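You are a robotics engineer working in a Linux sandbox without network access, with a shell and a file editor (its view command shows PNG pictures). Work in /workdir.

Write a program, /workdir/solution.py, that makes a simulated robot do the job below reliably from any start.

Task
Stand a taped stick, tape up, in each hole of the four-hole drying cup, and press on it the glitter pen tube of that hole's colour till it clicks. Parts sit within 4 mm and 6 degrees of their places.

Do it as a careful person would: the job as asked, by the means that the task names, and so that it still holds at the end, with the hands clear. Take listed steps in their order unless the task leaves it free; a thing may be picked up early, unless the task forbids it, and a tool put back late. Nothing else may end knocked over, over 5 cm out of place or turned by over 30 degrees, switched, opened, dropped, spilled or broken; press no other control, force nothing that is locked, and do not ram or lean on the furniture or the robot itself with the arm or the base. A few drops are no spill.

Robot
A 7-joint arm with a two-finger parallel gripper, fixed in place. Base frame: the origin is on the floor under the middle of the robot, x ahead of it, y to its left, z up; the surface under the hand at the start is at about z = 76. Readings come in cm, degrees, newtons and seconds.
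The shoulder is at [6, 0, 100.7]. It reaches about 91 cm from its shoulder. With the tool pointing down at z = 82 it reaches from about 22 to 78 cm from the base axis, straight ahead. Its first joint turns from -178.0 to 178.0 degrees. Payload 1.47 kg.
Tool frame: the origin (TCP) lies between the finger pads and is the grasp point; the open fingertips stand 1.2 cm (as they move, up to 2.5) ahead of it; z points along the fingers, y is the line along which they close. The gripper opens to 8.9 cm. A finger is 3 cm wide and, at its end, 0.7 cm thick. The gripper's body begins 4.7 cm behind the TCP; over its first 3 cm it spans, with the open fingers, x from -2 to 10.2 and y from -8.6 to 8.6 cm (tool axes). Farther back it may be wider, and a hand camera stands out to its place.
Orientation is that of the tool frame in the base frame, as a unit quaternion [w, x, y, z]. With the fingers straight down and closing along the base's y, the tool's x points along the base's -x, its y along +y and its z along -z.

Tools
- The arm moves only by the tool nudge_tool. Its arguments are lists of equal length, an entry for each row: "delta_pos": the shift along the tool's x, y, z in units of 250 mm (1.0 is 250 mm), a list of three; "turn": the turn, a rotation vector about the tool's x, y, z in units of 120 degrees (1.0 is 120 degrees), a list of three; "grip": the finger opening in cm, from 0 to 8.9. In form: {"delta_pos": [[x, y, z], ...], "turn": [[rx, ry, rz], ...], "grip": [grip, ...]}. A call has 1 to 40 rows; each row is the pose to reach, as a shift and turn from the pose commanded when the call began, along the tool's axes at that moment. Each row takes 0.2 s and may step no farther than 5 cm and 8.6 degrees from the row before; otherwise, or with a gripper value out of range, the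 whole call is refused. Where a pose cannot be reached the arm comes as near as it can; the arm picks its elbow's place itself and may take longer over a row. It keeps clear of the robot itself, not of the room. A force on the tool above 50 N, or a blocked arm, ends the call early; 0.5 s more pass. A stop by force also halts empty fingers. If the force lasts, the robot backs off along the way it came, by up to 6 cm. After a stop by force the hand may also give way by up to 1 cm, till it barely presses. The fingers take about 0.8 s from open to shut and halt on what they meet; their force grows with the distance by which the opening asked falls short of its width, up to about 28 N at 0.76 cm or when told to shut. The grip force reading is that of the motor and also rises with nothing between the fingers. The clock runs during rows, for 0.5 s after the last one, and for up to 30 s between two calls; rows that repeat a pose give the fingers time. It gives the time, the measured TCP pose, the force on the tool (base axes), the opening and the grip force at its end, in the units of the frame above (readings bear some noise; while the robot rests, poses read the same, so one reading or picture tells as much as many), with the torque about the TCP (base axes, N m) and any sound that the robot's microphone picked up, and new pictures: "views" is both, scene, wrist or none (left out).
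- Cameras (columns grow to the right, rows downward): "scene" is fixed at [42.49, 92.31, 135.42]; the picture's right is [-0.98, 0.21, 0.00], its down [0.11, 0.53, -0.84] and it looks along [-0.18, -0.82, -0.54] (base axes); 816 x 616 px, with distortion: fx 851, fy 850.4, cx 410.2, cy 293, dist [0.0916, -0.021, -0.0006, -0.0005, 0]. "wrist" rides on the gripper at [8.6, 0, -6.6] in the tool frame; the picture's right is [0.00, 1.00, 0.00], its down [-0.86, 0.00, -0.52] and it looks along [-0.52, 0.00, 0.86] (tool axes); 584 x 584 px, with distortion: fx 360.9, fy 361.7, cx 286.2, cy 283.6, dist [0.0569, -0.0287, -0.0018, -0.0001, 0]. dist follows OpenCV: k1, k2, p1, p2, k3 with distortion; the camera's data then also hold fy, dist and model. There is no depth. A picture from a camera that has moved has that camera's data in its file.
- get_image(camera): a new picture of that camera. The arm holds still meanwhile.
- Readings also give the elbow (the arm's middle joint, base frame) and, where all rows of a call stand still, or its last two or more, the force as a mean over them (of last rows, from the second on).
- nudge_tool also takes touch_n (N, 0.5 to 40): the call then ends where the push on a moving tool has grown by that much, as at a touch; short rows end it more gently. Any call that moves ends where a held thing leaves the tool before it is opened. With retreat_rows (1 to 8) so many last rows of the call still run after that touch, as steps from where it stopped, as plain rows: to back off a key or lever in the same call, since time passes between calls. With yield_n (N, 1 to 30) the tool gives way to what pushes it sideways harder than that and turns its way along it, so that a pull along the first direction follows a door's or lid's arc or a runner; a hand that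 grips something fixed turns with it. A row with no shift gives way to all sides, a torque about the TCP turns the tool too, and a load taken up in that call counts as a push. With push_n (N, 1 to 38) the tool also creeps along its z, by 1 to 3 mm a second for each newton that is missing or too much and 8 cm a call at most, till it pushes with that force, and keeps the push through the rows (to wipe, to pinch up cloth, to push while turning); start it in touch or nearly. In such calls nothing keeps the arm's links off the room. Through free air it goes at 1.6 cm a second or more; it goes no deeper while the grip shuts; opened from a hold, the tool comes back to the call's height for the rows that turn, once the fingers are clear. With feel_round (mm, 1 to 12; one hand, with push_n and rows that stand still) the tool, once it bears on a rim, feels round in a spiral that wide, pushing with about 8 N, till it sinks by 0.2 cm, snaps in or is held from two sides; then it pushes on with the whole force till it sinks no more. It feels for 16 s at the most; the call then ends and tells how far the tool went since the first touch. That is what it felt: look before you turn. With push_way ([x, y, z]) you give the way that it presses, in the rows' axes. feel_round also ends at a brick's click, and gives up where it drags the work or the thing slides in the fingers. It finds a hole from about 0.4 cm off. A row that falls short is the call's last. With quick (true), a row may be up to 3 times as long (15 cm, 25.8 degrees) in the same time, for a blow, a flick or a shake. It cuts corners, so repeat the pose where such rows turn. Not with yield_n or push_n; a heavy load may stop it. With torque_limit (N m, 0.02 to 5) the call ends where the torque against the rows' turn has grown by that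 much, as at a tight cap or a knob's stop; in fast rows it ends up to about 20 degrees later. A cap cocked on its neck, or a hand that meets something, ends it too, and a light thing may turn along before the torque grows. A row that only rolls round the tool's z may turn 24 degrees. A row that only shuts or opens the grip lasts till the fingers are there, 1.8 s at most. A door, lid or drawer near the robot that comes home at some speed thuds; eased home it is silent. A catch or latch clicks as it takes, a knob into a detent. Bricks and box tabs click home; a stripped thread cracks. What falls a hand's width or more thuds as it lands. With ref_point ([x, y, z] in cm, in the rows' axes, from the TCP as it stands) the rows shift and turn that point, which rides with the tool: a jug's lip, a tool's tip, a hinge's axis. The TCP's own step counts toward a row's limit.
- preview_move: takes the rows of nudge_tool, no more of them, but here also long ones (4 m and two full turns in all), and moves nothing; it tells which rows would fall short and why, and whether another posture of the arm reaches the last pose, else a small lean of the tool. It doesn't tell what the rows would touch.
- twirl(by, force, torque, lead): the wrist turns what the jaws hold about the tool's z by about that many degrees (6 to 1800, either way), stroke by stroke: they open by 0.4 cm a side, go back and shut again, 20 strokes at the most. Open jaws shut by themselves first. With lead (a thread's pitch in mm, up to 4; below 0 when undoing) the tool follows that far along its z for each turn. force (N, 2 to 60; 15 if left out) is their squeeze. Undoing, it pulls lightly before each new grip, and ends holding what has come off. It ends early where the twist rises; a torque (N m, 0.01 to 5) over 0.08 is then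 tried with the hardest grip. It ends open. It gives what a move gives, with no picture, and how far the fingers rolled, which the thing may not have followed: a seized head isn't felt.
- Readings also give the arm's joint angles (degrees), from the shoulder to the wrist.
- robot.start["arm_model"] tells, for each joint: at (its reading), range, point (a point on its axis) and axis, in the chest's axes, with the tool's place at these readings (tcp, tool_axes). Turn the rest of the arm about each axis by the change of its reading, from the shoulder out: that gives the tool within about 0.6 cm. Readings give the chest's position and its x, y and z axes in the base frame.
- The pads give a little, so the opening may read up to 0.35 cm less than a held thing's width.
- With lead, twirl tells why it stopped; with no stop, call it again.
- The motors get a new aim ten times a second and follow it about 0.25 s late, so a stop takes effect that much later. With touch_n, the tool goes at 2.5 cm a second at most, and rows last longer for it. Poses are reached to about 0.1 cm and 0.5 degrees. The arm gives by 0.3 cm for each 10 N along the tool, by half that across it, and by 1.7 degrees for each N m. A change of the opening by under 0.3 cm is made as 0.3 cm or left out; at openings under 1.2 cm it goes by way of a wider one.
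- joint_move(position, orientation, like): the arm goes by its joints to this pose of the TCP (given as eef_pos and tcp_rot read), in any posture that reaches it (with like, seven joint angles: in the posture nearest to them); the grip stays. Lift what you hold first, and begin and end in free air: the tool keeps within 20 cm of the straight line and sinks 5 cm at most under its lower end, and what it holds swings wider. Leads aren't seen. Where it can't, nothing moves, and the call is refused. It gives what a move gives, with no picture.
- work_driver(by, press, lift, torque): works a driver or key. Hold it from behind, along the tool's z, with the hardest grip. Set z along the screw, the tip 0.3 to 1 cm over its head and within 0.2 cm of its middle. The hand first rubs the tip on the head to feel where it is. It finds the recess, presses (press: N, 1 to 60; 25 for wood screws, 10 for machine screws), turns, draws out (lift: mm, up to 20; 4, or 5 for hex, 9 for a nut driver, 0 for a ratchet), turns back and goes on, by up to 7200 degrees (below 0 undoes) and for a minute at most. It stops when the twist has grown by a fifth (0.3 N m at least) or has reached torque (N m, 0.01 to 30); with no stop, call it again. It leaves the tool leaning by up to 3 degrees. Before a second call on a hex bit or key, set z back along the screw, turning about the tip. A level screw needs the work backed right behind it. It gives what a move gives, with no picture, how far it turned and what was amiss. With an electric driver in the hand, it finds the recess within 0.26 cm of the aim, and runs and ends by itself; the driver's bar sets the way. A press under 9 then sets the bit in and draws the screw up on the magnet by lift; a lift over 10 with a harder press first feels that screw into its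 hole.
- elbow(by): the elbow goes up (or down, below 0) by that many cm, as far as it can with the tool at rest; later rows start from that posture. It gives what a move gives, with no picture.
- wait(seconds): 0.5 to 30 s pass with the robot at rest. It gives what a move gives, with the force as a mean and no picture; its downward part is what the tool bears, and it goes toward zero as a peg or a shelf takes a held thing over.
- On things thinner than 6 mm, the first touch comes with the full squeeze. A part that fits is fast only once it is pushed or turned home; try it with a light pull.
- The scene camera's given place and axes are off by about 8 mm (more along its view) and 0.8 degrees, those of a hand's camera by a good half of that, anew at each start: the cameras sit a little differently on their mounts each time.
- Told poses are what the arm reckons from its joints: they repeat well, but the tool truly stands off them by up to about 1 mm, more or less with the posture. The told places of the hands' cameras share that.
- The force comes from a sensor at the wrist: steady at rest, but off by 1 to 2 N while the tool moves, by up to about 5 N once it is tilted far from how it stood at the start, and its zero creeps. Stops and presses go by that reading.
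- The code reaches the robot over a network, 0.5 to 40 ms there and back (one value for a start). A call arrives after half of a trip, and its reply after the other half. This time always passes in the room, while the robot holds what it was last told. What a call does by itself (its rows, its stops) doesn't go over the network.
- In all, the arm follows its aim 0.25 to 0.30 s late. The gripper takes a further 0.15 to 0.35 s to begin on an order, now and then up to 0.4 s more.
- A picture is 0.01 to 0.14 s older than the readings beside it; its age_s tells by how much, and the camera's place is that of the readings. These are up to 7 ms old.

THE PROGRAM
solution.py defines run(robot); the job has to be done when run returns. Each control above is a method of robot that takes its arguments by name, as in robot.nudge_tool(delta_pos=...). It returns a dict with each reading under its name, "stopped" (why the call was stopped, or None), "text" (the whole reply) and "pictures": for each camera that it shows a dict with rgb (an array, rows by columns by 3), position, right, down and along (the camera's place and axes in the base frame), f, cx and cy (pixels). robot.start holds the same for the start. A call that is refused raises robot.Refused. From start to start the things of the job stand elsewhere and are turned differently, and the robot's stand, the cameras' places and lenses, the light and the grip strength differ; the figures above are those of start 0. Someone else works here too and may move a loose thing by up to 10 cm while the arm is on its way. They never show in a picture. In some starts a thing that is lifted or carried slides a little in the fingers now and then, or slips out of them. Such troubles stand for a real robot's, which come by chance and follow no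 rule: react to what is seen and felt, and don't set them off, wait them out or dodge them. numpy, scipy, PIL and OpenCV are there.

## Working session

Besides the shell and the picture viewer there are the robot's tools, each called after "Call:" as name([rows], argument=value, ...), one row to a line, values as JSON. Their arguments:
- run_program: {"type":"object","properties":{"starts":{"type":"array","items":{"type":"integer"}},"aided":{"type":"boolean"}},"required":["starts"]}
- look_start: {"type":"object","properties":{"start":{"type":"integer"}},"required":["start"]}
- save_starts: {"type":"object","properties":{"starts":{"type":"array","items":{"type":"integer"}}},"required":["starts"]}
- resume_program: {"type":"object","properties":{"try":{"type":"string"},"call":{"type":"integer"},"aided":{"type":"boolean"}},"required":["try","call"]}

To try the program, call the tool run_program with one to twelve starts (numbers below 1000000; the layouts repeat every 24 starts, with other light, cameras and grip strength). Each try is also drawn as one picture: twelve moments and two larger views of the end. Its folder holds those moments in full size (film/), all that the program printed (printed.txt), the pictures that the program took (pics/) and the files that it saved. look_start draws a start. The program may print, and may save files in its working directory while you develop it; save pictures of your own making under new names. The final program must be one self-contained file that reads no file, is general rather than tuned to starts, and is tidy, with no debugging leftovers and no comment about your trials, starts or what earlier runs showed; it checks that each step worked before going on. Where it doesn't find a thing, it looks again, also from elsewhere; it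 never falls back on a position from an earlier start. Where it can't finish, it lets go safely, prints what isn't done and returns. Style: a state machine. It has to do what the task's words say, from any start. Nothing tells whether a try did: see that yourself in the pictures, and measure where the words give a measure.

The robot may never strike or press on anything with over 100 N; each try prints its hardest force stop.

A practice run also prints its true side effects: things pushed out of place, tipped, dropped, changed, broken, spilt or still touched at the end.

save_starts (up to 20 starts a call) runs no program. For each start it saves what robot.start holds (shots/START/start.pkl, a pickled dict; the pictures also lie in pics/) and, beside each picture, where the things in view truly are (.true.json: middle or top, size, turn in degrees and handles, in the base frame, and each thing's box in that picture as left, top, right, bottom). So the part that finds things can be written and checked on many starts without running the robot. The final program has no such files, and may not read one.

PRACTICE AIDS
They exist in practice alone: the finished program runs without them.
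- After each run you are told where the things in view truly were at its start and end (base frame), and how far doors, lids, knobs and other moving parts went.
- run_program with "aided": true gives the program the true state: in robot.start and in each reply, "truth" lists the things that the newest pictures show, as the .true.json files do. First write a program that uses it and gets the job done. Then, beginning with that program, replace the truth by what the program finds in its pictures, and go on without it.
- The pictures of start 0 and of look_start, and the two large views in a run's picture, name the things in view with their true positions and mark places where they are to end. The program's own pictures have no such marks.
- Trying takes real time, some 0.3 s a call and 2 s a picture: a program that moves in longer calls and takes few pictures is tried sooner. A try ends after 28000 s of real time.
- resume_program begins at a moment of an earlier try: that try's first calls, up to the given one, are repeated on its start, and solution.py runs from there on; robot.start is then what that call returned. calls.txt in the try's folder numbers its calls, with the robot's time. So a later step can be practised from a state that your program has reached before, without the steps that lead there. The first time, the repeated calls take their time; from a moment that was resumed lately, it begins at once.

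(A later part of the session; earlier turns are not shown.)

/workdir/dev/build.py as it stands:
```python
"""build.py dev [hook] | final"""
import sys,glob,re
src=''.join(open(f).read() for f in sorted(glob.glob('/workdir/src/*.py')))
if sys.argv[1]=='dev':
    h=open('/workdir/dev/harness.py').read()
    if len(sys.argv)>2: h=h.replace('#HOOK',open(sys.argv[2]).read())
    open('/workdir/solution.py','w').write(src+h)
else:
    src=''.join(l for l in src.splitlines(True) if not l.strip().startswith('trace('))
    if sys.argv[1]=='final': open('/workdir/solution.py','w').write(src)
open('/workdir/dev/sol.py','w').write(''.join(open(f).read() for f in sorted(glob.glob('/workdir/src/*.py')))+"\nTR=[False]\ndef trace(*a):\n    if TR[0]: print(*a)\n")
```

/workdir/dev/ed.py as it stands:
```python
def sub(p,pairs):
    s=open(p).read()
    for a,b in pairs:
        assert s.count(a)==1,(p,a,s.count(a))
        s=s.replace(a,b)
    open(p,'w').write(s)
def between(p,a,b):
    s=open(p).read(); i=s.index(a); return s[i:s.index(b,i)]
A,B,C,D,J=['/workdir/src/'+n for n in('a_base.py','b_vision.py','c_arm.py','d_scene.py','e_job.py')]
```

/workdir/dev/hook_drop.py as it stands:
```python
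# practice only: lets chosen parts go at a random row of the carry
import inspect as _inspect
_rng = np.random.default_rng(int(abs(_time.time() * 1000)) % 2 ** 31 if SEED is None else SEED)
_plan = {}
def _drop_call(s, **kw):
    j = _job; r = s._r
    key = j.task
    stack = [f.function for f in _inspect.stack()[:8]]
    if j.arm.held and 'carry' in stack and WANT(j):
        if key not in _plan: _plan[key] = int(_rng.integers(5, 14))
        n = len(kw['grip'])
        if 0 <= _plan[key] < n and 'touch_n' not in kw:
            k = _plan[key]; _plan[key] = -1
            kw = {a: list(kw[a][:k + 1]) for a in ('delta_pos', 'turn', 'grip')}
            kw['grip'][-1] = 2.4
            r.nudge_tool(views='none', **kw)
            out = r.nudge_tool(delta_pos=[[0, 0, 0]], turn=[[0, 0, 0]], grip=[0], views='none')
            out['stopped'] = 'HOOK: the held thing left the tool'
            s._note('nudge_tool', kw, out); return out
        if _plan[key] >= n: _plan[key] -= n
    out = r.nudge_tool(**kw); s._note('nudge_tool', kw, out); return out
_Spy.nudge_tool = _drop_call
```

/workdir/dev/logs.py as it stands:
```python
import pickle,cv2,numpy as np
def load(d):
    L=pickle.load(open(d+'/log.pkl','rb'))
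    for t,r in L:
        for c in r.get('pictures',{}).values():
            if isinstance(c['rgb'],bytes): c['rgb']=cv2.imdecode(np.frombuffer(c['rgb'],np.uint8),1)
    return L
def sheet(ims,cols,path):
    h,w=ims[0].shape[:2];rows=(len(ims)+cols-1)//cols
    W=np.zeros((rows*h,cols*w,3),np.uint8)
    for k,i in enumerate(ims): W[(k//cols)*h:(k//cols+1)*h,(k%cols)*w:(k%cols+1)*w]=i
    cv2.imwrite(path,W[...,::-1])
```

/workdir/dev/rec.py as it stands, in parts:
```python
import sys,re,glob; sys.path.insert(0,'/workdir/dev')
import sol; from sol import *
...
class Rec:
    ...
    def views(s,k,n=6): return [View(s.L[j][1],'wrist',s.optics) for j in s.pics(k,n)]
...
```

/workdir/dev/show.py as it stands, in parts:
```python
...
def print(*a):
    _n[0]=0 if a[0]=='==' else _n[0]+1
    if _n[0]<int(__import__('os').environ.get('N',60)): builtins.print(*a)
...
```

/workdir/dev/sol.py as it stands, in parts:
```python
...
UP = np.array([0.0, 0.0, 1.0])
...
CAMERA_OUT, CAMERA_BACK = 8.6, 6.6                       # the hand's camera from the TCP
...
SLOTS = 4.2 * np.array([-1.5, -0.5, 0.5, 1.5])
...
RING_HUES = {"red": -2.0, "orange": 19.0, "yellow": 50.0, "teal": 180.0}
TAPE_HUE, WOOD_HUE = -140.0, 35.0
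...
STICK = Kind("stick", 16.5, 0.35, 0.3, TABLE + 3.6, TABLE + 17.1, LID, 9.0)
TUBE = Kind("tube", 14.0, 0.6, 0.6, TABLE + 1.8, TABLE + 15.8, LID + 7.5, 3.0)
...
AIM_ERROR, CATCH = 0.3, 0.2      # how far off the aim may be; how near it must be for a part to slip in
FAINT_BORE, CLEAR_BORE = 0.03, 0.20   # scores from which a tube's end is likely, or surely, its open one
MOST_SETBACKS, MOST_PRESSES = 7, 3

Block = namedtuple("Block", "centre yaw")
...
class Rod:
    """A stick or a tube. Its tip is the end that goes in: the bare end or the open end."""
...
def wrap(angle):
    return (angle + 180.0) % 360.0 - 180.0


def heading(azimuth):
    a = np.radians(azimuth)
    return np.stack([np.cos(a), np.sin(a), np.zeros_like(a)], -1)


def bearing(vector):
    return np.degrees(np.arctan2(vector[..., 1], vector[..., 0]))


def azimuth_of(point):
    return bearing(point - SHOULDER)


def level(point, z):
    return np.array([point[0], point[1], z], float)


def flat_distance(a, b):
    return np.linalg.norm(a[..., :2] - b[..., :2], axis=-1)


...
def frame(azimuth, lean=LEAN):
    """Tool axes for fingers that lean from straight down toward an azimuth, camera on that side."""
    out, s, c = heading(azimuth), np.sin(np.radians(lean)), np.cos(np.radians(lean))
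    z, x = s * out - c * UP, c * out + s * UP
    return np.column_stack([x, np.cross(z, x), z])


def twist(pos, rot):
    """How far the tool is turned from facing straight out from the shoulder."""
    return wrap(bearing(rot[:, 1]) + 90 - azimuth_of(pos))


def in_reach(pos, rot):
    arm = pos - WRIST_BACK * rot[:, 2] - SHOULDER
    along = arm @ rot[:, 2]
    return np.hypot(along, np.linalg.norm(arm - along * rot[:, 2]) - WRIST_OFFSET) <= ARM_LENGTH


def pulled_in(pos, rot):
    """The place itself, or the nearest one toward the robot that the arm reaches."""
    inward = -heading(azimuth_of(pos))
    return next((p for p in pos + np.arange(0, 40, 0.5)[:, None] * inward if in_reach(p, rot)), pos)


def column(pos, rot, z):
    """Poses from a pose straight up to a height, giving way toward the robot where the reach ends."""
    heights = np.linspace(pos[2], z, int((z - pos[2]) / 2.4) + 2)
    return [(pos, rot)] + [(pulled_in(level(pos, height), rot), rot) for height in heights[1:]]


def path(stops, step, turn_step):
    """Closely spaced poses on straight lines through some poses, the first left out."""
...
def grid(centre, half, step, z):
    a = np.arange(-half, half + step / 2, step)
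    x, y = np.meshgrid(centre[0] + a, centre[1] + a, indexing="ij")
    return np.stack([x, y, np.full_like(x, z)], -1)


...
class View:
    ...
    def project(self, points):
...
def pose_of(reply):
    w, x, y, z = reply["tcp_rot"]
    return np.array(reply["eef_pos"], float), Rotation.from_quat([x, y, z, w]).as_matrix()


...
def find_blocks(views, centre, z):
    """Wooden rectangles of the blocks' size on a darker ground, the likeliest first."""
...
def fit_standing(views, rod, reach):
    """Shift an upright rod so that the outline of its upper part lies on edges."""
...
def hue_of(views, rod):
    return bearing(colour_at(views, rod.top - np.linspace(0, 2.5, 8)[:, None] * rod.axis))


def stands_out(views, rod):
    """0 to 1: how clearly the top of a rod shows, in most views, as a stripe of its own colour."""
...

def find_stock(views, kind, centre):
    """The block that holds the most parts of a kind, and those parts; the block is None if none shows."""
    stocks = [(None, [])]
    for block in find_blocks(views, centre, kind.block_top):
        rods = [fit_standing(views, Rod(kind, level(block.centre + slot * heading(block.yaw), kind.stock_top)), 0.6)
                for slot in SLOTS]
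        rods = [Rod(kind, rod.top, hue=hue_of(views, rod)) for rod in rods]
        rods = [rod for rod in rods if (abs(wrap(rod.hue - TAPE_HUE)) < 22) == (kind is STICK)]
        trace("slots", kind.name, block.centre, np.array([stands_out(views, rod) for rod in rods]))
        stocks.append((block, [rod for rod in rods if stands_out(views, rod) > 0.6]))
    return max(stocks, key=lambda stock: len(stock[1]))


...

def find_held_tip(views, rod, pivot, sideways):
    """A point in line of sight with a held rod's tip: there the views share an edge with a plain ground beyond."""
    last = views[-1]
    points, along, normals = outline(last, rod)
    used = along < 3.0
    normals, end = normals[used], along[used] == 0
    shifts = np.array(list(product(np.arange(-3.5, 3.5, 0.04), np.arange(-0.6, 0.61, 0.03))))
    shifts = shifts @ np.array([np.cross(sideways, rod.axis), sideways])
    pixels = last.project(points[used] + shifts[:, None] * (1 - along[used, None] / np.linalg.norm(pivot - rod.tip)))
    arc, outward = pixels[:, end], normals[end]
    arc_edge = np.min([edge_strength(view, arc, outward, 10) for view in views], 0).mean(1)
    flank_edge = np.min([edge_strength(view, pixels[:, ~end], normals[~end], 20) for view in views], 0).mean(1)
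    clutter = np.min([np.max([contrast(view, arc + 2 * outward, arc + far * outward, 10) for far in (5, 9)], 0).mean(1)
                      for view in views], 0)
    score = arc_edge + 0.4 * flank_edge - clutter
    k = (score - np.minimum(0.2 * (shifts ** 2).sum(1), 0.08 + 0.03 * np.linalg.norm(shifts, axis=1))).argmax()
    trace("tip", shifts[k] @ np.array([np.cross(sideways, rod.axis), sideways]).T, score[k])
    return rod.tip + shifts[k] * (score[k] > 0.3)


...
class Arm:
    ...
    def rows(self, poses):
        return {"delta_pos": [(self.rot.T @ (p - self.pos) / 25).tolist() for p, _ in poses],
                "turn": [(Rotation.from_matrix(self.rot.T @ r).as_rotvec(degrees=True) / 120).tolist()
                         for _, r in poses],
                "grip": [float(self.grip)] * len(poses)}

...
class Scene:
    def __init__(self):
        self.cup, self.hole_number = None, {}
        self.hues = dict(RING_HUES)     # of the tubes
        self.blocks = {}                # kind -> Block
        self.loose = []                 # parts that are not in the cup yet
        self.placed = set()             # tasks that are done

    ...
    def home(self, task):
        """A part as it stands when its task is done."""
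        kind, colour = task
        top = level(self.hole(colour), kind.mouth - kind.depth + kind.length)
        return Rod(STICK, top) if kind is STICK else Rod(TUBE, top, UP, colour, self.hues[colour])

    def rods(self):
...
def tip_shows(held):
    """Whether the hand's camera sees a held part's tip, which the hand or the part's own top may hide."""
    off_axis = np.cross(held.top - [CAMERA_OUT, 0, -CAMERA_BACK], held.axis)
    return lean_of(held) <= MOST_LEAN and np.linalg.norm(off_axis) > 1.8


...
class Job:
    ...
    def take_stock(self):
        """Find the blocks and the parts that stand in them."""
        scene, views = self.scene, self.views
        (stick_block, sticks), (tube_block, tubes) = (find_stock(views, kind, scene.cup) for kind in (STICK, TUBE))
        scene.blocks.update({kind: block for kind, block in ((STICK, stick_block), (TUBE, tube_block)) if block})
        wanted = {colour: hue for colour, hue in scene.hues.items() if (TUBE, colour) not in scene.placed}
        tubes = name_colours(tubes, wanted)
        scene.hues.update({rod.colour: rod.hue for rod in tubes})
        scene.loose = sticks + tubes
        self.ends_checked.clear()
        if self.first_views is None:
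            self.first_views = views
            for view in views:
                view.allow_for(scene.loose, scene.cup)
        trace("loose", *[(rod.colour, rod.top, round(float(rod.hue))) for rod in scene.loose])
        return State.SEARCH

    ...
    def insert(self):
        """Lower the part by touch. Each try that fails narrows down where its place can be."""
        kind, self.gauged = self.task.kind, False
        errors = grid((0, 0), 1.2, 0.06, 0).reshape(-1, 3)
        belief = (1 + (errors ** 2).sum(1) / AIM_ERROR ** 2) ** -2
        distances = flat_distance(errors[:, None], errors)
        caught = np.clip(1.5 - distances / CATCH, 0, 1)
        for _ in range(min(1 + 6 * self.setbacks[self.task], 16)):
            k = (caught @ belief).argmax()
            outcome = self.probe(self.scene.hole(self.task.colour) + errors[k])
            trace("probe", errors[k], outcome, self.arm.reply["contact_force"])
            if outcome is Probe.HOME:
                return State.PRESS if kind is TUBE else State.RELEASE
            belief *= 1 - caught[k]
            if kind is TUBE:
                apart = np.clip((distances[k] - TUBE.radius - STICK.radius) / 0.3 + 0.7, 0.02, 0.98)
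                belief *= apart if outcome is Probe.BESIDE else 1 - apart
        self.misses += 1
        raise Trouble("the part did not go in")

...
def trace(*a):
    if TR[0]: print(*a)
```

```bash
cd /workdir && cat > tmp/t54.py <<'E'
import sys; sys.path.insert(0,'/workdir/dev')
from rec import *
rod=Rod(TUBE,[63.18,48.97,76.96],np.subtract([63.18,48.97,76.96],[71.19,37.49,76.8]))
out=azimuth_of(rod.middle)
swings = np.clip(wrap(bearing(rod.axis) - out + 90.0 * np.arange(4)), -150, 150); print(swings,out)
spots = [rod.top, rod.middle, rod.tip, rod.middle]
P=[]
for k in swings.argsort():
    az=out+swings[k]; rot=frame(az,0); spot=spots[k]; z=92.8
    pos=level(spot, z) + (0.85 * (z + CAMERA_BACK - spot[2]) - CAMERA_OUT) * heading(az); P.append((pulled_in(pos,rot),rot)); print(k,pos,P[-1][0])
(p0,r0),(p1,r1)=P[:2]
for z in (112.8,):
  for detour in (0,12,-12):
    aside=heading(bearing(p1-p0)+90); roll=twist(p1,r1)-twist(p0,r0)
    middle=level((p0+p1)/2+detour*aside,z); halfway=frame(azimuth_of(middle)+twist(p0,r0)+roll/2)
    c=[column(p0,r0,z)[-1],(pulled_in(middle,halfway),halfway),column(p1,r1,z)[-1]]
    print(detour,roll,[x[0] for x in c],[int(in_reach(*q)) for q in path(c,4,7)])
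E
python tmp/t54.py
```

```text
[ 89.66 150.   -90.34  -0.34] 35.24262674350917
2 [77.26 28.79 92.8 ] [68.45 25.23 92.8 ]
3 [75.83 49.26 92.8 ] [61.12 38.89 92.8 ]
0 [57.19 57.56 92.8 ] [50.87 50.46 92.8 ]
1 [56.69 42.27 92.8 ] [56.69 42.27 92.8 ]
0 76.79655428738121 [array([ 59.64,  21.67, 112.8 ]), array([ 64.79,  32.06, 112.8 ]), array([ 53.36,  33.41, 112.8 ])] [1, 1, 1, 1, 1, 1, 1, 1, 1, 1, 1, 1, 1, 1, 1, 1]
12 76.79655428738121 [array([ 59.64,  21.67, 112.8 ]), array([ 54.21,  26.38, 112.8 ]), array([ 53.36,  33.41, 112.8 ])] [1, 1, 1, 1, 1, 1, 1, 1, 1, 1, 1, 1, 1, 1, 1, 1]
-12 76.79655428738121 [array([ 59.64,  21.67, 112.8 ]), array([ 66.14,  32.72, 112.8 ]), array([ 53.36,  33.41, 112.8 ])] [1, 0, 0, 0, 0, 0, 1, 1, 1, 1, 1, 1, 1, 1, 1, 1]
```

```bash
cd /workdir && grep -E "^(44[0-9]|45[0-9]|460|48[0-7]|51[0-9]|520) " runs/032_start54/out.txt | grep -vE "slots|standing|cup|STATE" | cut -c1-150; cat > tmp/t54b.py <<'E'
import sys; sys.path.insert(0,'/workdir/dev')
from rec import *
R=Rec('/workdir/runs/032_start54'); print(R.surveys)
k=[s for s in R.surveys if s>500][0]
V=R.views(k); F=R.views(R.surveys[0])
rod=Rod(TUBE,[62.9,20.8,76.6]+7*heading(160),heading(160))
T=[]
for vs in (F,V):
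    row=[]
    for v in vs:
        p=np.clip(v.project(rod.middle),0,583).astype(int); im=cv2.copyMakeBorder(v.rgb,90,90,90,90,0)
        row.append(im[p[1]:p[1]+180,p[0]:p[0]+180])
    T.append(np.hstack(row))
cv2.imwrite('/workdir/tmp/v.png',np.vstack(T)[...,::-1])
E
python tmp/t54b.py
```

```text
440 TROUBLE the hand did not get to its place
454 loose ('orange', ([44.68, 44.22, 91.8 ]), 38)
460 upright [63.25 42.57 90.  ] 0.11
460 fallen [71.1  37.26 76.6 ] [63.11 48.76 76.6 ] 1.00
460 outline 0.62
460 fitted [71.22 37.51 76.73] [63.16 48.96 77.  ]
481 loose ('orange', ([44.77, 44.15, 91.8 ]), 42)
487 upright [65.01 40.18 90.  ] 0.13
487 fallen [62.92 48.62 76.6 ] [71.23 37.35 76.6 ] 1.00
487 outline 0.62
487 fitted [63.22 48.84 77.  ] [71.31 37.41 76.71]
514 loose
520 upright [25.56 42.61 90.  ] 0.24
520 fallen [38.74 54.92 75.59] [38.74 47.67 87.56] 0.56
520 outline 0.32
520 fitted [38.01 54.68 71.34] [37.28 47.71 83.46]
520 upright [63.26 42.6  90.  ] 0.02
520 fallen [63.15 48.71 76.56] [70.9  37.08 77.39] 1.00
520 outline 0.64
520 fitted [63.3  48.86 76.83] [71.26 37.34 76.86]
[30, 170, 276, 303, 330, 363, 454, 481, 514, 551, 582, 613, 640, 659, 678, 705, 724, 755, 774, 793, 820, 839][ WARN:0@2.319] global loadsave.cpp:1063 imwrite_ Unsupported depth image for selected encoder is fallbacked to CV_8U.
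```

View /workdir/tmp/v.png

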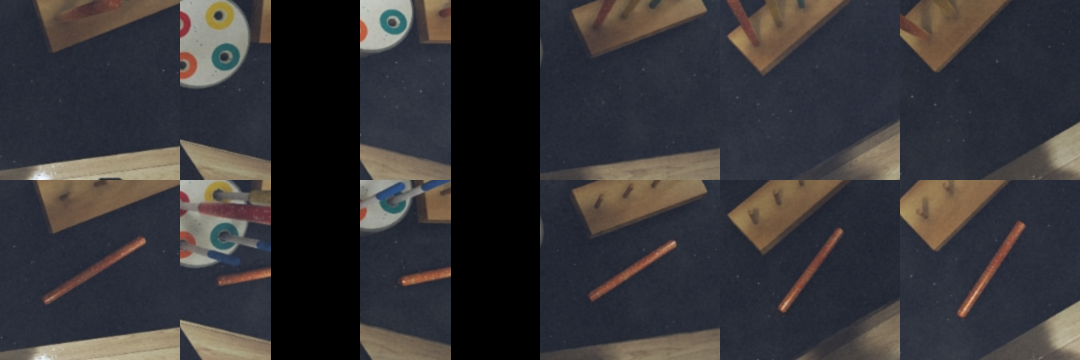

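```bash
cd /workdir && cat > tmp/stock.py <<'E'
import sys,glob,re,pickle,numpy as np
good=[];bad=[];dh=[]
for d in sorted(glob.glob('/workdir/runs/0[23]*/out.txt')):
    ls=[l.rstrip() for l in open(d) if l[:1].isdigit()]
    if sum(l.split()[1]=='loose' for l in ls)<2: continue
    try: L=pickle.load(open(d[:-8]+'/log.pkl','rb'))
    except Exception: continue
    first={}
    for i,l in enumerate(ls):
        w=l.split()
        if w[1]!='loose': continue
        k=int(w[0])
        T=[t for n,r in L[max(0,k-14):k+1] for t in r.get('truth',[]) if t['name'] in('taped stick','glitter pen tube')]
        if not T: continue
        sl=[x for x in ls[max(0,i-7):i] if x.split()[1]=='slots']
        for m in re.finditer(r"\((None|'\w+'), \(\[([^\]]*)\]\), (-?\d+)\)",l):
            p=np.array(m[2].split(),float); h=int(m[3]); c=m[1]
            ok=any(np.linalg.norm(np.array(t['centre'])[:2]-p[:2])<1 and abs(t['centre'][2]-84.8)<.6 for t in T)
            f=first.setdefault(c,h)
            if ok: dh.append((c,(h-f+180)%360-180))
            else: print(d[14:26],k,c,p,h,'first',f,[x.split(' ',2)[2] for x in sl if x.split()[2]==('stick' if c=='None' else 'tube')])
import collections
for c in set(c for c,_ in dh):
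    a=np.array([x for cc,x in dh if cc==c]); print(c,len(a),np.percentile(a,[0,1,50,99,100]))
E
python tmp/stock.py | cut -c1-260
```

```text
Traceback (most recent call last):
  File "/workdir/tmp/stock.py", line 17, in <module>
    p=np.array(m[2].split(),float); h=int(m[3]); c=m[1]
ValueError: could not convert string to float: '43.27,'
```

```bash
cd /workdir && sed -i "s/m\[2\].split()/m[2].replace(',',' ').split()/" tmp/stock.py && python tmp/stock.py | cut -c1-260 | tail -60
```

```text
032_start54/ 454 'orange' [44.68 44.22 91.8 ] 38 first 19 ['tube [72.33 26.19 77.8 ] [0.]', 'tube [41.73 50.19 77.8 ] [0.63 0.29 0.41 0.11]']
032_start54/ 481 'orange' [44.77 44.15 91.8 ] 42 first 19 ['tube [72.62 26.18 77.8 ] [0. 0. 0.]', 'tube [41.72 50.18 77.8 ] [0.62 0.41 0.3  0.13]']
032_start54/ 551 'orange' [44.79 44.15 91.8 ] 44 first 19 ['tube [72.61 26.2  77.8 ] [0. 0. 0.]', 'tube [41.71 50.2  77.8 ] [0.64 0.42 0.23 0.12]']
032_start54/ 582 'orange' [44.73 44.21 91.8 ] 43 first 19 ['tube [72.62 26.2  77.8 ] []', 'tube [41.72 50.2  77.8 ] [0.64 0.42 0.36 0.06]']
032_start54/ 678 'orange' [44.78 44.12 91.8 ] 41 first 19 ['tube [72.61 26.17 77.8 ] []', 'tube [41.71 50.17 77.8 ] [0.63 0.43 0.38 0.06]']
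032_start54/ 724 'orange' [44.75 44.1  91.8 ] 45 first 19 ['tube [72.32 26.18 77.8 ] [0.]', 'tube [41.72 50.18 77.8 ] [0.64 0.39 0.34 0.08]']
032_start54/ 793 'orange' [44.82 44.13 91.8 ] 43 first 19 ['tube [72.62 26.18 77.8 ] [0. 0.]', 'tube [41.72 50.18 77.8 ] [0.64 0.45 0.25 0.07]']
032_start54/ 839 'orange' [44.75 44.16 91.8 ] 45 first 19 ['tube [72.33 26.19 77.8 ] [0. 0.]', 'tube [41.73 50.19 77.8 ] [0.62 0.46 0.35 0.11]']
'orange' 146 [-4.   -3.55  0.    1.55  2.  ]
'yellow' 122 [-4. -4.  0.  2.  2.]
'red' 127 [-1. -1.  0.  2.  2.]
'teal' 112 [-6. -5.  0.  4.  6.]
None 209 [-4. -4.  0.  1.  1.]
```

```bash
cd /workdir && cat > tmp/t16.py <<'E'
import sys; sys.path.insert(0,'/workdir/dev')
from rec import *
L=load('/workdir/runs/032_start16')
for k in list(range(295,310))+list(range(346,356))+list(range(419,426)):
    r=L[k][1]; p,rot=pose_of(r)
    T=[t for t in r.get('truth',[]) if t['name'][0]=='g' and np.linalg.norm(t['centre']-p)<10] if 'wrist' in r['pictures'] else []
    print(k,L[k][0][:5],p,r['width'],'lean %.0f'%np.degrees(np.arccos(-rot[2,2])),[((t['centre']-p)@rot,t['tilt']) for t in T],(r['stopped'] or '')[:50])
E
python tmp/t16.py
```

```text
295 nudge [76.26  9.91 84.69] 2.31 lean 11 [] 
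296 nudge [76.42 10.51 81.29] 2.31 lean 11 [] 
297 nudge [76.63 11.   78.78] 2.31 lean 11 [] stopped in row 13: the force on the tool changed b
298 nudge [76.63 11.   78.78] 1.21 lean 11 [] 
299 nudge [76.61 10.96 83.24] 1.17 lean 11 [] 
300 elbow [76.61 10.98 83.23] 1.17 lean 11 [] 
301 nudge [ 66.72   9.39 111.63] 1.17 lean 11 [] 
302 nudge [ 64.03  29.15 111.76] 1.17 lean 90 [] 
303 nudge [ 64.02  29.18 111.69] 1.17 lean 90 [(array([-5.29,  0.15,  3.39]), 8)] 
304 nudge [ 61.61  31.69 111.7 ] 1.17 lean 90 [] 
305 nudge [ 61.61  31.69 111.7 ] 1.17 lean 90 [(array([-5.3 ,  0.06,  3.36]), 8)] 
306 nudge [ 59.47  33.33 111.66] 1.17 lean 90 [] 
307 nudge [ 57.32  35.42 111.68] 1.17 lean 90 [] 
308 nudge [ 57.36  35.38 111.7 ] 1.17 lean 90 [(array([-5.3 ,  0.11,  3.38]), 8)] 
309 nudge [ 57.36  35.52 111.69] 1.17 lean 90 [] 
346 joint [ 40.64  23.29 133.07] 1.17 lean 25 [] 
347 nudge [ 64.07  29.26 133.22] 1.17 lean 90 [] 
348 nudge [ 64.02  29.26 111.64] 1.17 lean 90 [] 
349 nudge [ 64.03  29.26 111.68] 1.17 lean 90 [(array([-5.18,  0.04,  3.39]), 8)] 
350 nudge [ 61.61  31.79 111.66] 1.17 lean 90 [] 
351 nudge [ 61.64  31.77 111.64] 1.17 lean 90 [(array([-5.24,  0.02,  3.38]), 8)] 
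352 nudge [ 59.41  33.32 111.7 ] 1.17 lean 90 [] 
353 nudge [ 57.34  35.47 111.67] 1.17 lean 90 [] 
354 nudge [ 57.36  35.46 111.67] 1.17 lean 90 [(array([-5.17,  0.1 ,  3.4 ]), 8)] 
355 nudge [ 57.36  35.46 111.68] 1.17 lean 90 [] 
419 nudge [ 56.68  36.7  114.55] 1.17 lean 90 [] 
420 nudge [ 40.    24.53 132.97] 1.17 lean 25 [] 
421 joint [ 39.75  24.46 133.11] 1.17 lean 25 [] 
422 nudge [ 43.99   4.22 133.12] 1.17 lean 8 [] 
423 nudge [73.39  7.39 83.19] 1.17 lean 8 [] 
424 nudge [73.5   7.38 79.44] 0.0 lean 8 [] stopped in row 12: the force on the tool changed b
425 nudge [73.43  7.38 79.39] 1.21 lean 8 [] 
```

```bash
cd /workdir && cat > tmp/t44.py <<'E'
import sys; sys.path.insert(0,'/workdir/dev')
from rec import *
L=load('/workdir/runs/032_start44')
ks=[k for k in range(225,290) if 'wrist' in L[k][1]['pictures']]
print(ks)
for k in ks:
    print(k,[(t['centre'],t['tilt']) for t in L[k][1]['truth'] if t['name'][0]=='g' and t['centre'][2]<80])
im=[cv2.resize(L[k][1]['pictures']['wrist']['rgb'],(390,390)) for k in (230,242,ks[-6])]
cv2.imwrite('/workdir/tmp/v.png',np.hstack(im)[...,::-1])
E
python tmp/t44.py | cut -c1-150
```

```text
[227, 230, 239, 242, 254, 258, 269, 271, 273, 275, 277, 279, 281, 283, 285, 288]
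227 [([44.4, 35.2, 76.6], 90)]
230 [([44.4, 35.2, 76.6], 90)]
239 []
242 []
254 [([42.1, 35.0, 76.6], 90)]
258 [([42.1, 35.0, 76.6], 90)]
269 [([21.9, 4.8, 5.2], 90), ([48.6, 33.6, 78.1], 78)]
271 [([21.9, 4.8, 5.2], 90), ([48.6, 33.6, 78.1], 78)]
273 [([21.9, 4.8, 5.2], 90), ([48.6, 33.6, 78.1], 78)]
275 [([21.9, 4.8, 5.2], 90), ([48.6, 33.6, 78.1], 78)]
277 [([21.9, 4.8, 5.2], 90), ([48.6, 33.6, 78.1], 78)]
279 [([21.9, 4.8, 5.2], 90), ([48.6, 33.6, 78.1], 78)]
281 [([21.9, 4.8, 5.2], 90), ([48.6, 33.6, 78.1], 78)]
283 [([21.9, 4.8, 5.2], 90), ([48.6, 33.6, 78.1], 78)]
285 [([21.9, 4.8, 5.2], 90), ([48.6, 33.6, 78.1], 78)]
288 [([21.9, 4.8, 5.2], 90), ([48.6, 33.6, 78.1], 78)]
```

View /workdir/tmp/v.png

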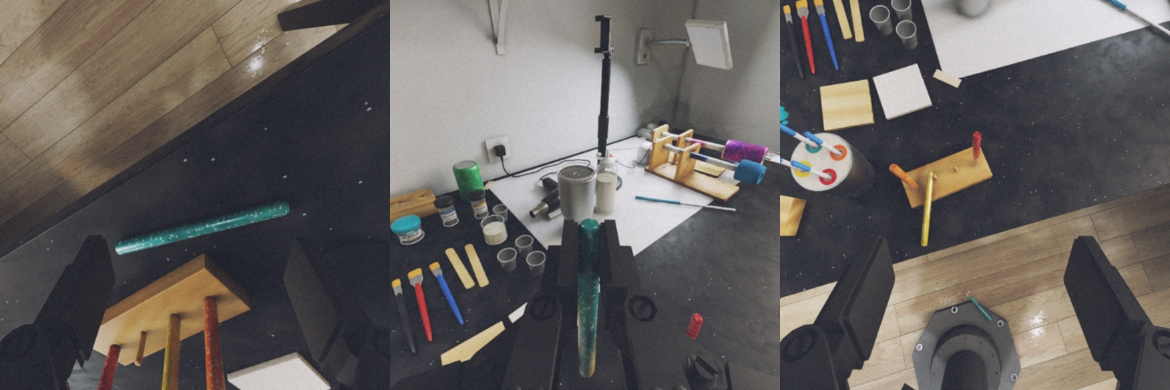

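```bash
cd /workdir && grep -n "hues" src/*.py | cut -c1-170 && python - <<'E'
import sys; sys.path.insert(0,'dev')
from ed import *
sub(A,[("FAINT_BORE, CLEAR_BORE = 0.03, 0.20 ","FAINT_BORE, CLEAR_BORE = 0.03, 0.30 "),
("np.arange(0, 40, 0.5)[:, None] * inward","np.arange(0, 70, 0.5)[:, None] * inward")])
sub(B,[(between(B,"def find_stock(","def find_held_tip("),
'''def find_stock(views, kind, centre, recognise):
    """The block that holds the most parts of a kind, and those parts; the block is None if none shows."""
    stocks = [(None, [])]
    for block in find_blocks(views, centre, kind.block_top):
        rods = [fit_standing(views, Rod(kind, level(block.centre + slot * heading(block.yaw), kind.stock_top)), 0.6)
                for slot in SLOTS]
        rods = [Rod(kind, rod.top, hue=hue_of(views, rod)) for rod in rods]
        trace("slots", kind.name, block.centre, np.array([stands_out(views, rod) for rod in rods]))
        stocks.append((block, recognise([rod for rod in rods if stands_out(views, rod) > 0.6])))
    return max(stocks, key=lambda stock: len(stock[1]))


def taped(rods):
    return [rod for rod in rods if abs(wrap(rod.hue - TAPE_HUE)) < 22]


def name_colours(rods, colours, known_hues):
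    """The tubes of some colours among some rods, told by the hues that they had before or else by the rings'."""
    rods = [rod for rod in rods if not taped([rod])]
    expected = np.array([known_hues.get(colour, RING_HUES[colour]) for colour in colours])
    gaps = np.abs(wrap(expected[:, None] - [rod.hue for rod in rods]))
    return [Rod(TUBE, rods[k].top, UP, colours[i], rods[k].hue) for i, k in zip(*linear_sum_assignment(gaps ** 2))
            if gaps[i, k] < (12 if colours[i] in known_hues else 28)]


''')])
sub(D,[("""        self.hues = dict(RING_HUES)     # of the tubes
""","""        self.hues = {}                  # of the tubes, as first seen
"""),
("""        return Rod(STICK, top) if kind is STICK else Rod(TUBE, top, UP, colour, self.hues[colour])
""","""        hue = self.hues.get(colour, RING_HUES[colour])
        return Rod(STICK, top) if kind is STICK else Rod(TUBE, top, UP, colour, hue)
""")])
sub(J,[(between(J,"        (stick_block, sticks), (tube_block, tubes)","        self.ends_checked.clear()"),
'''        wanted = [colour for colour in RING_HUES if (TUBE, colour) not in scene.placed]
        scene.loose = []
        for kind, recognise in ((STICK, taped), (TUBE, partial(name_colours, colours=wanted, known_hues=scene.hues))):
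            block, rods = find_stock(views, kind, scene.cup, recognise)
            if block:
                scene.blocks[kind] = block
                scene.loose += rods
        scene.hues = {**{rod.colour: rod.hue for rod in scene.loose if rod.kind is TUBE}, **scene.hues}
'''),
("""        kind, self.gauged = self.task.kind, False
        errors = grid((0, 0), 1.2, 0.06, 0).reshape(-1, 3)
        belief = (1 + (errors ** 2).sum(1) / AIM_ERROR ** 2) ** -2
""","""        kind, sideways, self.gauged = self.task.kind, self.arm.rot[:, 1], False
        errors = grid((0, 0), 1.2, 0.06, 0).reshape(-1, 3)
        belief = (1 + (errors ** 2).sum(1) / AIM_ERROR ** 2) ** -2
        if not tip_shows(self.arm.held):        # it may have swung between the pads unseen
            errors = errors @ [2 * np.cross(sideways, UP), level(sideways, 0), UP]
""")])
E
python dev/build.py none; python - <<'E'
import sys; sys.path.insert(0,'/workdir/dev')
from rec import *
print(name_colours([],[],{}),name_colours([],['red'],{}),name_colours([Rod(TUBE,[0,0,0],hue=3)],[],{}))
R=Rec('/workdir/runs/032_start54')
for k in (30,454):
    V=R.views(k)
    for kind,rec in ((STICK,taped),(TUBE,partial(name_colours,colours=list(RING_HUES),known_hues={'orange':19} if k>30 else {}))):
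        b,rods=find_stock(V,kind,R.cup,rec); print(k,b,[(r.colour,round(r.hue)) for r in rods])
E
```

```text
src/b_vision.py:208:    hues = np.array([bearing(colour_at(views, hole + rim)) for hole in holes_of(cup)])
src/b_vision.py:209:    cost = wrap(np.array(list(RING_HUES.values()))[:, None] - hues) ** 2
src/b_vision.py:338:def name_colours(tubes, hues):
src/b_vision.py:339:    """Give the tubes their colours; hues holds the colours to look for and the hue to expect of each."""
src/b_vision.py:340:    gaps = np.abs(wrap(np.array(list(hues.values()))[:, None] - [tube.hue for tube in tubes]))
src/b_vision.py:341:    return [Rod(TUBE, tubes[k].top, UP, list(hues)[i], tubes[k].hue)
src/d_scene.py:6:        self.hues = dict(RING_HUES)     # of the tubes
src/d_scene.py:18:        return Rod(STICK, top) if kind is STICK else Rod(TUBE, top, UP, colour, self.hues[colour])
src/e_job.py:193:        wanted = {colour: hue for colour, hue in scene.hues.items() if (TUBE, colour) not in scene.placed}
src/e_job.py:195:        scene.hues.update({rod.colour: rod.hue for rod in tubes})
[] [] []
30 Block(centre=array([41.73, 49.86, 79.6 ]), yaw=np.float64(120.0)) [(None, -140), (None, -140), (None, -139), (None, -140)]
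30 Block(centre=array([72.33, 26.46, 77.8 ]), yaw=np.float64(147.0)) [('red', 0), ('orange', 19), ('yellow', 45), ('teal', 167)]
454 None []
454 Block(centre=array([41.73, 50.16, 77.8 ]), yaw=np.float64(117.0)) [('yellow', 38)]
```

```bash
cd /workdir && cat > tmp/stock2.py <<'E'
import sys,glob,re,numpy as np
S={'stick':[], 'tube':[]}
for d in sorted(glob.glob('/workdir/runs/0[23]*/out.txt')):
    for l in open(d):
        w=l.split()
        if len(w)>2 and w[1]=='slots':
            a=re.findall(r'\[([^\]]*)\]',l)
            S[w[2]]+=[(float(x),d[14:26],w[0]) for x in a[-1].replace(',',' ').split()]
for k,v in S.items():
    a=np.array([x[0] for x in v]); print(k,np.histogram(a,np.arange(0.3,1.01,.05))[0])
    print([x for x in v if .55<x[0]<.74][:40])
E
python tmp/stock2.py | cut -c1-1500
```

```text
stick [  0   0   0   0   0   0   0   1   1   0  11 148  80   0]
[(0.68, '030_start44/', '30'), (0.73, '030_start44/', '30')]
tube [111  97  75  30   4   6  29  46 102 133 173  64   0   0]
[(0.62, '020_start72/', '33'), (0.63, '020_start72/', '33'), (0.64, '020_start72/', '33'), (0.72, '020_start73/', '33'), (0.68, '020_start73/', '33'), (0.73, '020_start73/', '33'), (0.67, '021_start76/', '31'), (0.64, '021_start76/', '31'), (0.69, '021_start76/', '77'), (0.64, '021_start76/', '77'), (0.67, '021_start78/', '30'), (0.62, '022_start72/', '33'), (0.63, '022_start72/', '33'), (0.63, '022_start72/', '33'), (0.72, '022_start79/', '33'), (0.72, '022_start79/', '33'), (0.7, '022_start79/', '33'), (0.64, '022_start79/', '347'), (0.71, '022_start79/', '347'), (0.65, '022_start81/', '30'), (0.71, '022_start81/', '30'), (0.7, '022_start81/', '161'), (0.71, '022_start81/', '161'), (0.67, '022_start81/', '233'), (0.71, '022_start81/', '233'), (0.7, '022_start81/', '275'), (0.63, '022_start81/',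 '275'), (0.68, '022_start81/', '275'), (0.73, '022_start81/', '316'), (0.64, '022_start81/', '316'), (0.69, '022_start81/', '316'), (0.72, '022_start81/', '354'), (0.71, '022_start81/', '354'), (0.67, '022_start81/', '373'), (0.72, '022_start81/', '373'), (0.73, '022_start81/', '415'), (0.73, '022_start81/', '415'), (0.69, '022_start81/', '453'), (0.72, '022_start81/', '453'), (0.62, '023_start72/', '33')]
```

```bash
cd /workdir && cat > tmp/stock3.py <<'E'
import sys,glob,re,numpy as np
true=[];later=[];onstick=[];other=[]
for d in sorted(glob.glob('/workdir/runs/0[123]*/out.txt')):
    peg=stick=None; first=None; rows=[]
    for l in open(d):
        w=l.split()
        if len(w)>2 and w[1]=='slots':
            a=[np.array(x.replace(',',' ').split(),float) for x in re.findall(r'\[([^\]]*)\]',l)]
            if len(a)==2: rows.append((int(w[0]),w[2],a[0],a[1]))
    if not rows: continue
    k0=rows[0][0]
    try:
        peg=max([r for r in rows if r[0]==k0 and r[1]=='tube'],key=lambda r:r[3].sum())[2]
        stick=max([r for r in rows if r[0]==k0 and r[1]=='stick'],key=lambda r:r[3].sum())[2]
    except ValueError: continue
    for k,kind,c,s in rows:
        if kind!='tube': continue
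        tgt=(true if k==k0 else later) if np.linalg.norm((c-peg)[:2])<3 else onstick if np.linalg.norm((c-stick)[:2])<5 else other
        tgt+=[(x,d[14:26],k) for x in s]
b=np.arange(0.2,.91,.05); print(b.round(2))
for n,v in (('true',true),('later',later),('onstick',onstick),('other',other)): print(n,np.histogram([x[0] for x in v],b)[0])
print([x for x in later if .4<x[0]<.62]); print([x for x in other if .5<x[0]]); print(sorted(true)[:12])
E
python tmp/stock3.py | sed 's/np.float64//g' | cut -c1-1200
```

```text
[0.2  0.25 0.3  0.35 0.4  0.45 0.5  0.55 0.6  0.65 0.7  0.75 0.8  0.85
 0.9 ]
true [ 0  0  0  0  0  0  0  0 12 22 53 94 87 28]
later [ 48  51  33  32  26   6   4   7  18  37  75 108 166  70]
onstick [125 118 150 171 121  35   3   3   8   0   0   0   0   0]
other [46 30 16  2  0  0  0  0  0  0  0  0  0  0]
[((0.61), '016_start12/', 243), ((0.55), '016_start12/', 268), ((0.55), '016_start12/', 308), ((0.6), '016_start12/', 321), ((0.41), '016_start12/', 347), ((0.56), '016_start12/', 360), ((0.43), '016_start12/', 360), ((0.61), '016_start12/', 373), ((0.6), '016_start12/', 373), ((0.54), '016_start12/', 403), ((0.43), '016_start12/', 403), ((0.42), '016_start12/', 416), ((0.48), '016_start12/', 416), ((0.58), '016_start12/', 443), ((0.44), '016_start12/', 443), ((0.46), '016_start12/', 456), ((0.42), '016_start12/', 469), ((0.45), '016_start12/', 497), ((0.41), '016_start12/', 523), ((0.42), '016_start12/', 548), ((0.42), '016_start12/', 691), ((0.44), '016_start12/', 797), ((0.51), '016_start15/', 170), ((0.44), '018_start40/', 270), ((0.41), '018_start40/', 298), ((0.44), '022_start79/', 347), ((0.54), '024_start88/', 104), ((0.56), '025_start90/', 104), ((0.43), '030_start44/', 278), ((0.42), '030_start44/', 347), ((0.43), '030_start44/', 395), ((0.43), '030_start44/',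 414), ((0.44), '030_start44/', 462), ((0.49), '030_start44/', 632), ((0.47), '030_start44/', 665), ((0.44), '030_start55/', 211), ((0.58), '030_start55/', 238), ((0.49), '031_start54/', 276), ((0.54), '031_start54/'
[]
[((0.62), '020_start72/', 33), ((0.62), '022_start72/', 33), ((0.62), '023_start72/', 33), ((0.62), '023_start72/', 33), ((0.63), '020_start72/', 33), ((0.63), '022_start72/', 33), ((0.63), '022_start72/', 33), ((0.63), '023_start72/', 33), ((0.64), '020_start72/', 33), ((0.64), '021_start76/', 31), ((0.64), '023_start76/', 31), ((0.64), '023_start81/', 30)]
```

```bash
cd /workdir && cat > tmp/stock4.py <<'E'
import sys,glob,re,numpy as np,pickle
true=[];false=[]
for d in sorted(glob.glob('/workdir/runs/0[123]*/out.txt')):
    rows=[]
    for l in open(d):
        w=l.split()
        if len(w)>2 and w[1]=='slots' and w[2]=='tube':
            a=[np.array(x.replace(',',' ').split(),float) for x in re.findall(r'\[([^\]]*)\]',l)]
            if len(a)==2: rows.append((int(w[0]),w[2],a[0],a[1]))
    if len({r[0] for r in rows})<2: continue
    L=pickle.load(open(d[:-8]+'/log.pkl','rb'))
    k0=rows[0][0]; peg=max([r for r in rows if r[0]==k0],key=lambda r:r[3].sum())[2]
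    for k,kind,c,s in rows:
        if k==k0 or np.linalg.norm((c-peg)[:2])>3: continue
        P=[r for n,r in L[:k+1] if 'wrist' in r['pictures']][-6:]
        if 'truth' not in P[0]: continue
        T={tuple(np.round(t['centre'])) for r in P for t in r['truth'] if t['name'][0]=='g' and abs(t['centre'][2]-84.8)<.4 and np.linalg.norm((t['centre']-c)[:2])<8}
        s=np.sort(s)[::-1]; true+=[(x,d[14:26],k) for x in s[:len(T)]]; false+=[(x,d[14:26],k) for x in s[len(T):]]
b=np.arange(0.2,.91,.05); print(b.round(2))
for n,v in (('true',true),('false',false)): print(n,np.histogram([x[0] for x in v],b)[0])
print(sorted(true)[:14]); print(sorted(false)[-14:])
E
python tmp/stock4.py | sed 's/np.float64//g' | cut -c1-900
```

```text
[0.2  0.25 0.3  0.35 0.4  0.45 0.5  0.55 0.6  0.65 0.7  0.75 0.8  0.85
 0.9 ]
true [  5   5   2   2   7   1   4   6  17  37  75 108 166  70]
false [43 46 31 30 19  5  0  1  1  0  0  0  0  0]
[((0.0), '016_start14/', 519), ((0.0), '016_start14/', 543), ((0.0), '016_start9/o', 168), ((0.0), '024_start87/', 340), ((0.0), '024_start87/', 378), ((0.0), '024_start87/', 523), ((0.0), '031_start16/', 321), ((0.0), '031_start54/', 170), ((0.0), '031_start59/', 178), ((0.0), '032_start54/', 170), ((0.0), '032_start61/', 174), ((0.11), '031_start54/', 322), ((0.12), '016_start14/', 506), ((0.14), '016_start14/', 462)]
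[((0.43), '016_start12/', 403), ((0.43), '032_start44/', 348), ((0.44), '016_start12/', 443), ((0.44), '016_start12/', 797), ((0.44), '018_start40/', 270), ((0.44), '022_start79/', 347), ((0.44), '030_start55/', 211), ((0.45), '016_start12/', 497), ((0.46), '016_start12/', 456), ((0.47), '030_start44/', 665), ((0.48), '016_start12/', 416), ((0.49), '030_start44/', 632), ((0.58), '030_start55/', 238), ((0.6), '016_start12/', 373)]
```

```bash
cd /workdir && python - <<'E'
import sys; sys.path.insert(0,'dev')
from ed import *
sub(B,[('''def find_stock(views, kind, centre, recognise):
    """The block that holds the most parts of a kind, and those parts; the block is None if none shows."""
    stocks = [(None, [])]
    for block in find_blocks(views, centre, kind.block_top):
''','''def find_stock(views, kind, blocks, recognise):
    """The one of some blocks that holds the most parts of a kind, and those parts; None if no part shows."""
    stocks = [(None, [])]
    for block in blocks:
'''),("stands_out(views, rod) > 0.6])))","stands_out(views, rod) > 0.53])))")])
sub(J,[("""            block, rods = find_stock(views, kind, scene.cup, recognise)
""","""            blocks = [block for block in find_blocks(views, scene.cup, kind.block_top)
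                      if flat_distance(block.centre, scene.blocks.get(kind, block).centre) < MOST_SHIFT]
            block, rods = find_stock(views, kind, blocks, recognise)
""")])
sub(A,[("""MOST_SETBACKS, MOST_PRESSES = 7, 3
""","""MOST_SHIFT = 16.0                # how far a block may have been moved since it was last seen
MOST_SETBACKS, MOST_PRESSES = 7, 3
""")])
E
cat > tmp/blk.py <<'E'
import glob,re,numpy as np
D=[]
for d in sorted(glob.glob('/workdir/runs/0[123]*/out.txt')):
    rows=[]
    for l in open(d):
        w=l.split()
        if len(w)>2 and w[1]=='slots':
            a=[np.array(x.replace(',',' ').split(),float) for x in re.findall(r'\[([^\]]*)\]',l)]
            if len(a)==2: rows.append((int(w[0]),w[2],a[0],a[1]))
    if not rows: continue
    k0=rows[0][0]
    f=lambda kind:max([r for r in rows if r[0]==k0 and r[1]==kind],key=lambda r:r[3].sum())[2]
    D.append(np.linalg.norm((f('tube')-f('stick'))[:2]))
print(np.round(sorted(D)[:10],1),max(D))
E
python tmp/blk.py; { echo "SEED = None"; echo "def WANT(j): return len(j.scene.placed) == j.robot.start['clock']*0 + 4 + _WHICH and not _plan or j.task in _plan"; echo "_WHICH = int(_time.time()*1000) % 4"; cat dev/hook_drop.py; } > /tmp/h.py; python dev/build.py dev /tmp/h.py; sed -n 1,12p dev/harness.py
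```

```text
[30.9 30.9 30.9 33.2 33.2 33.2 33.4 33.4 33.4 33.4] 41.82068866004002


# ======== development harness ========
import pickle as _pickle, traceback as _tb, time as _time
np.set_printoptions(precision=2, suppress=True, linewidth=200)
_out = open('out.txt', 'w'); _log = []
def _fmt(a):
    if isinstance(a, (float, np.floating)): return '%.2f' % a
    return str(a).replace('np.float64', '').replace('np.float32', '').replace('array', '')
def trace(*a):
    _out.write('%d ' % (len(_log) - 1) + ' '.join(_fmt(x) for x in a) + '\n'); _out.flush()
class _Spy:
```

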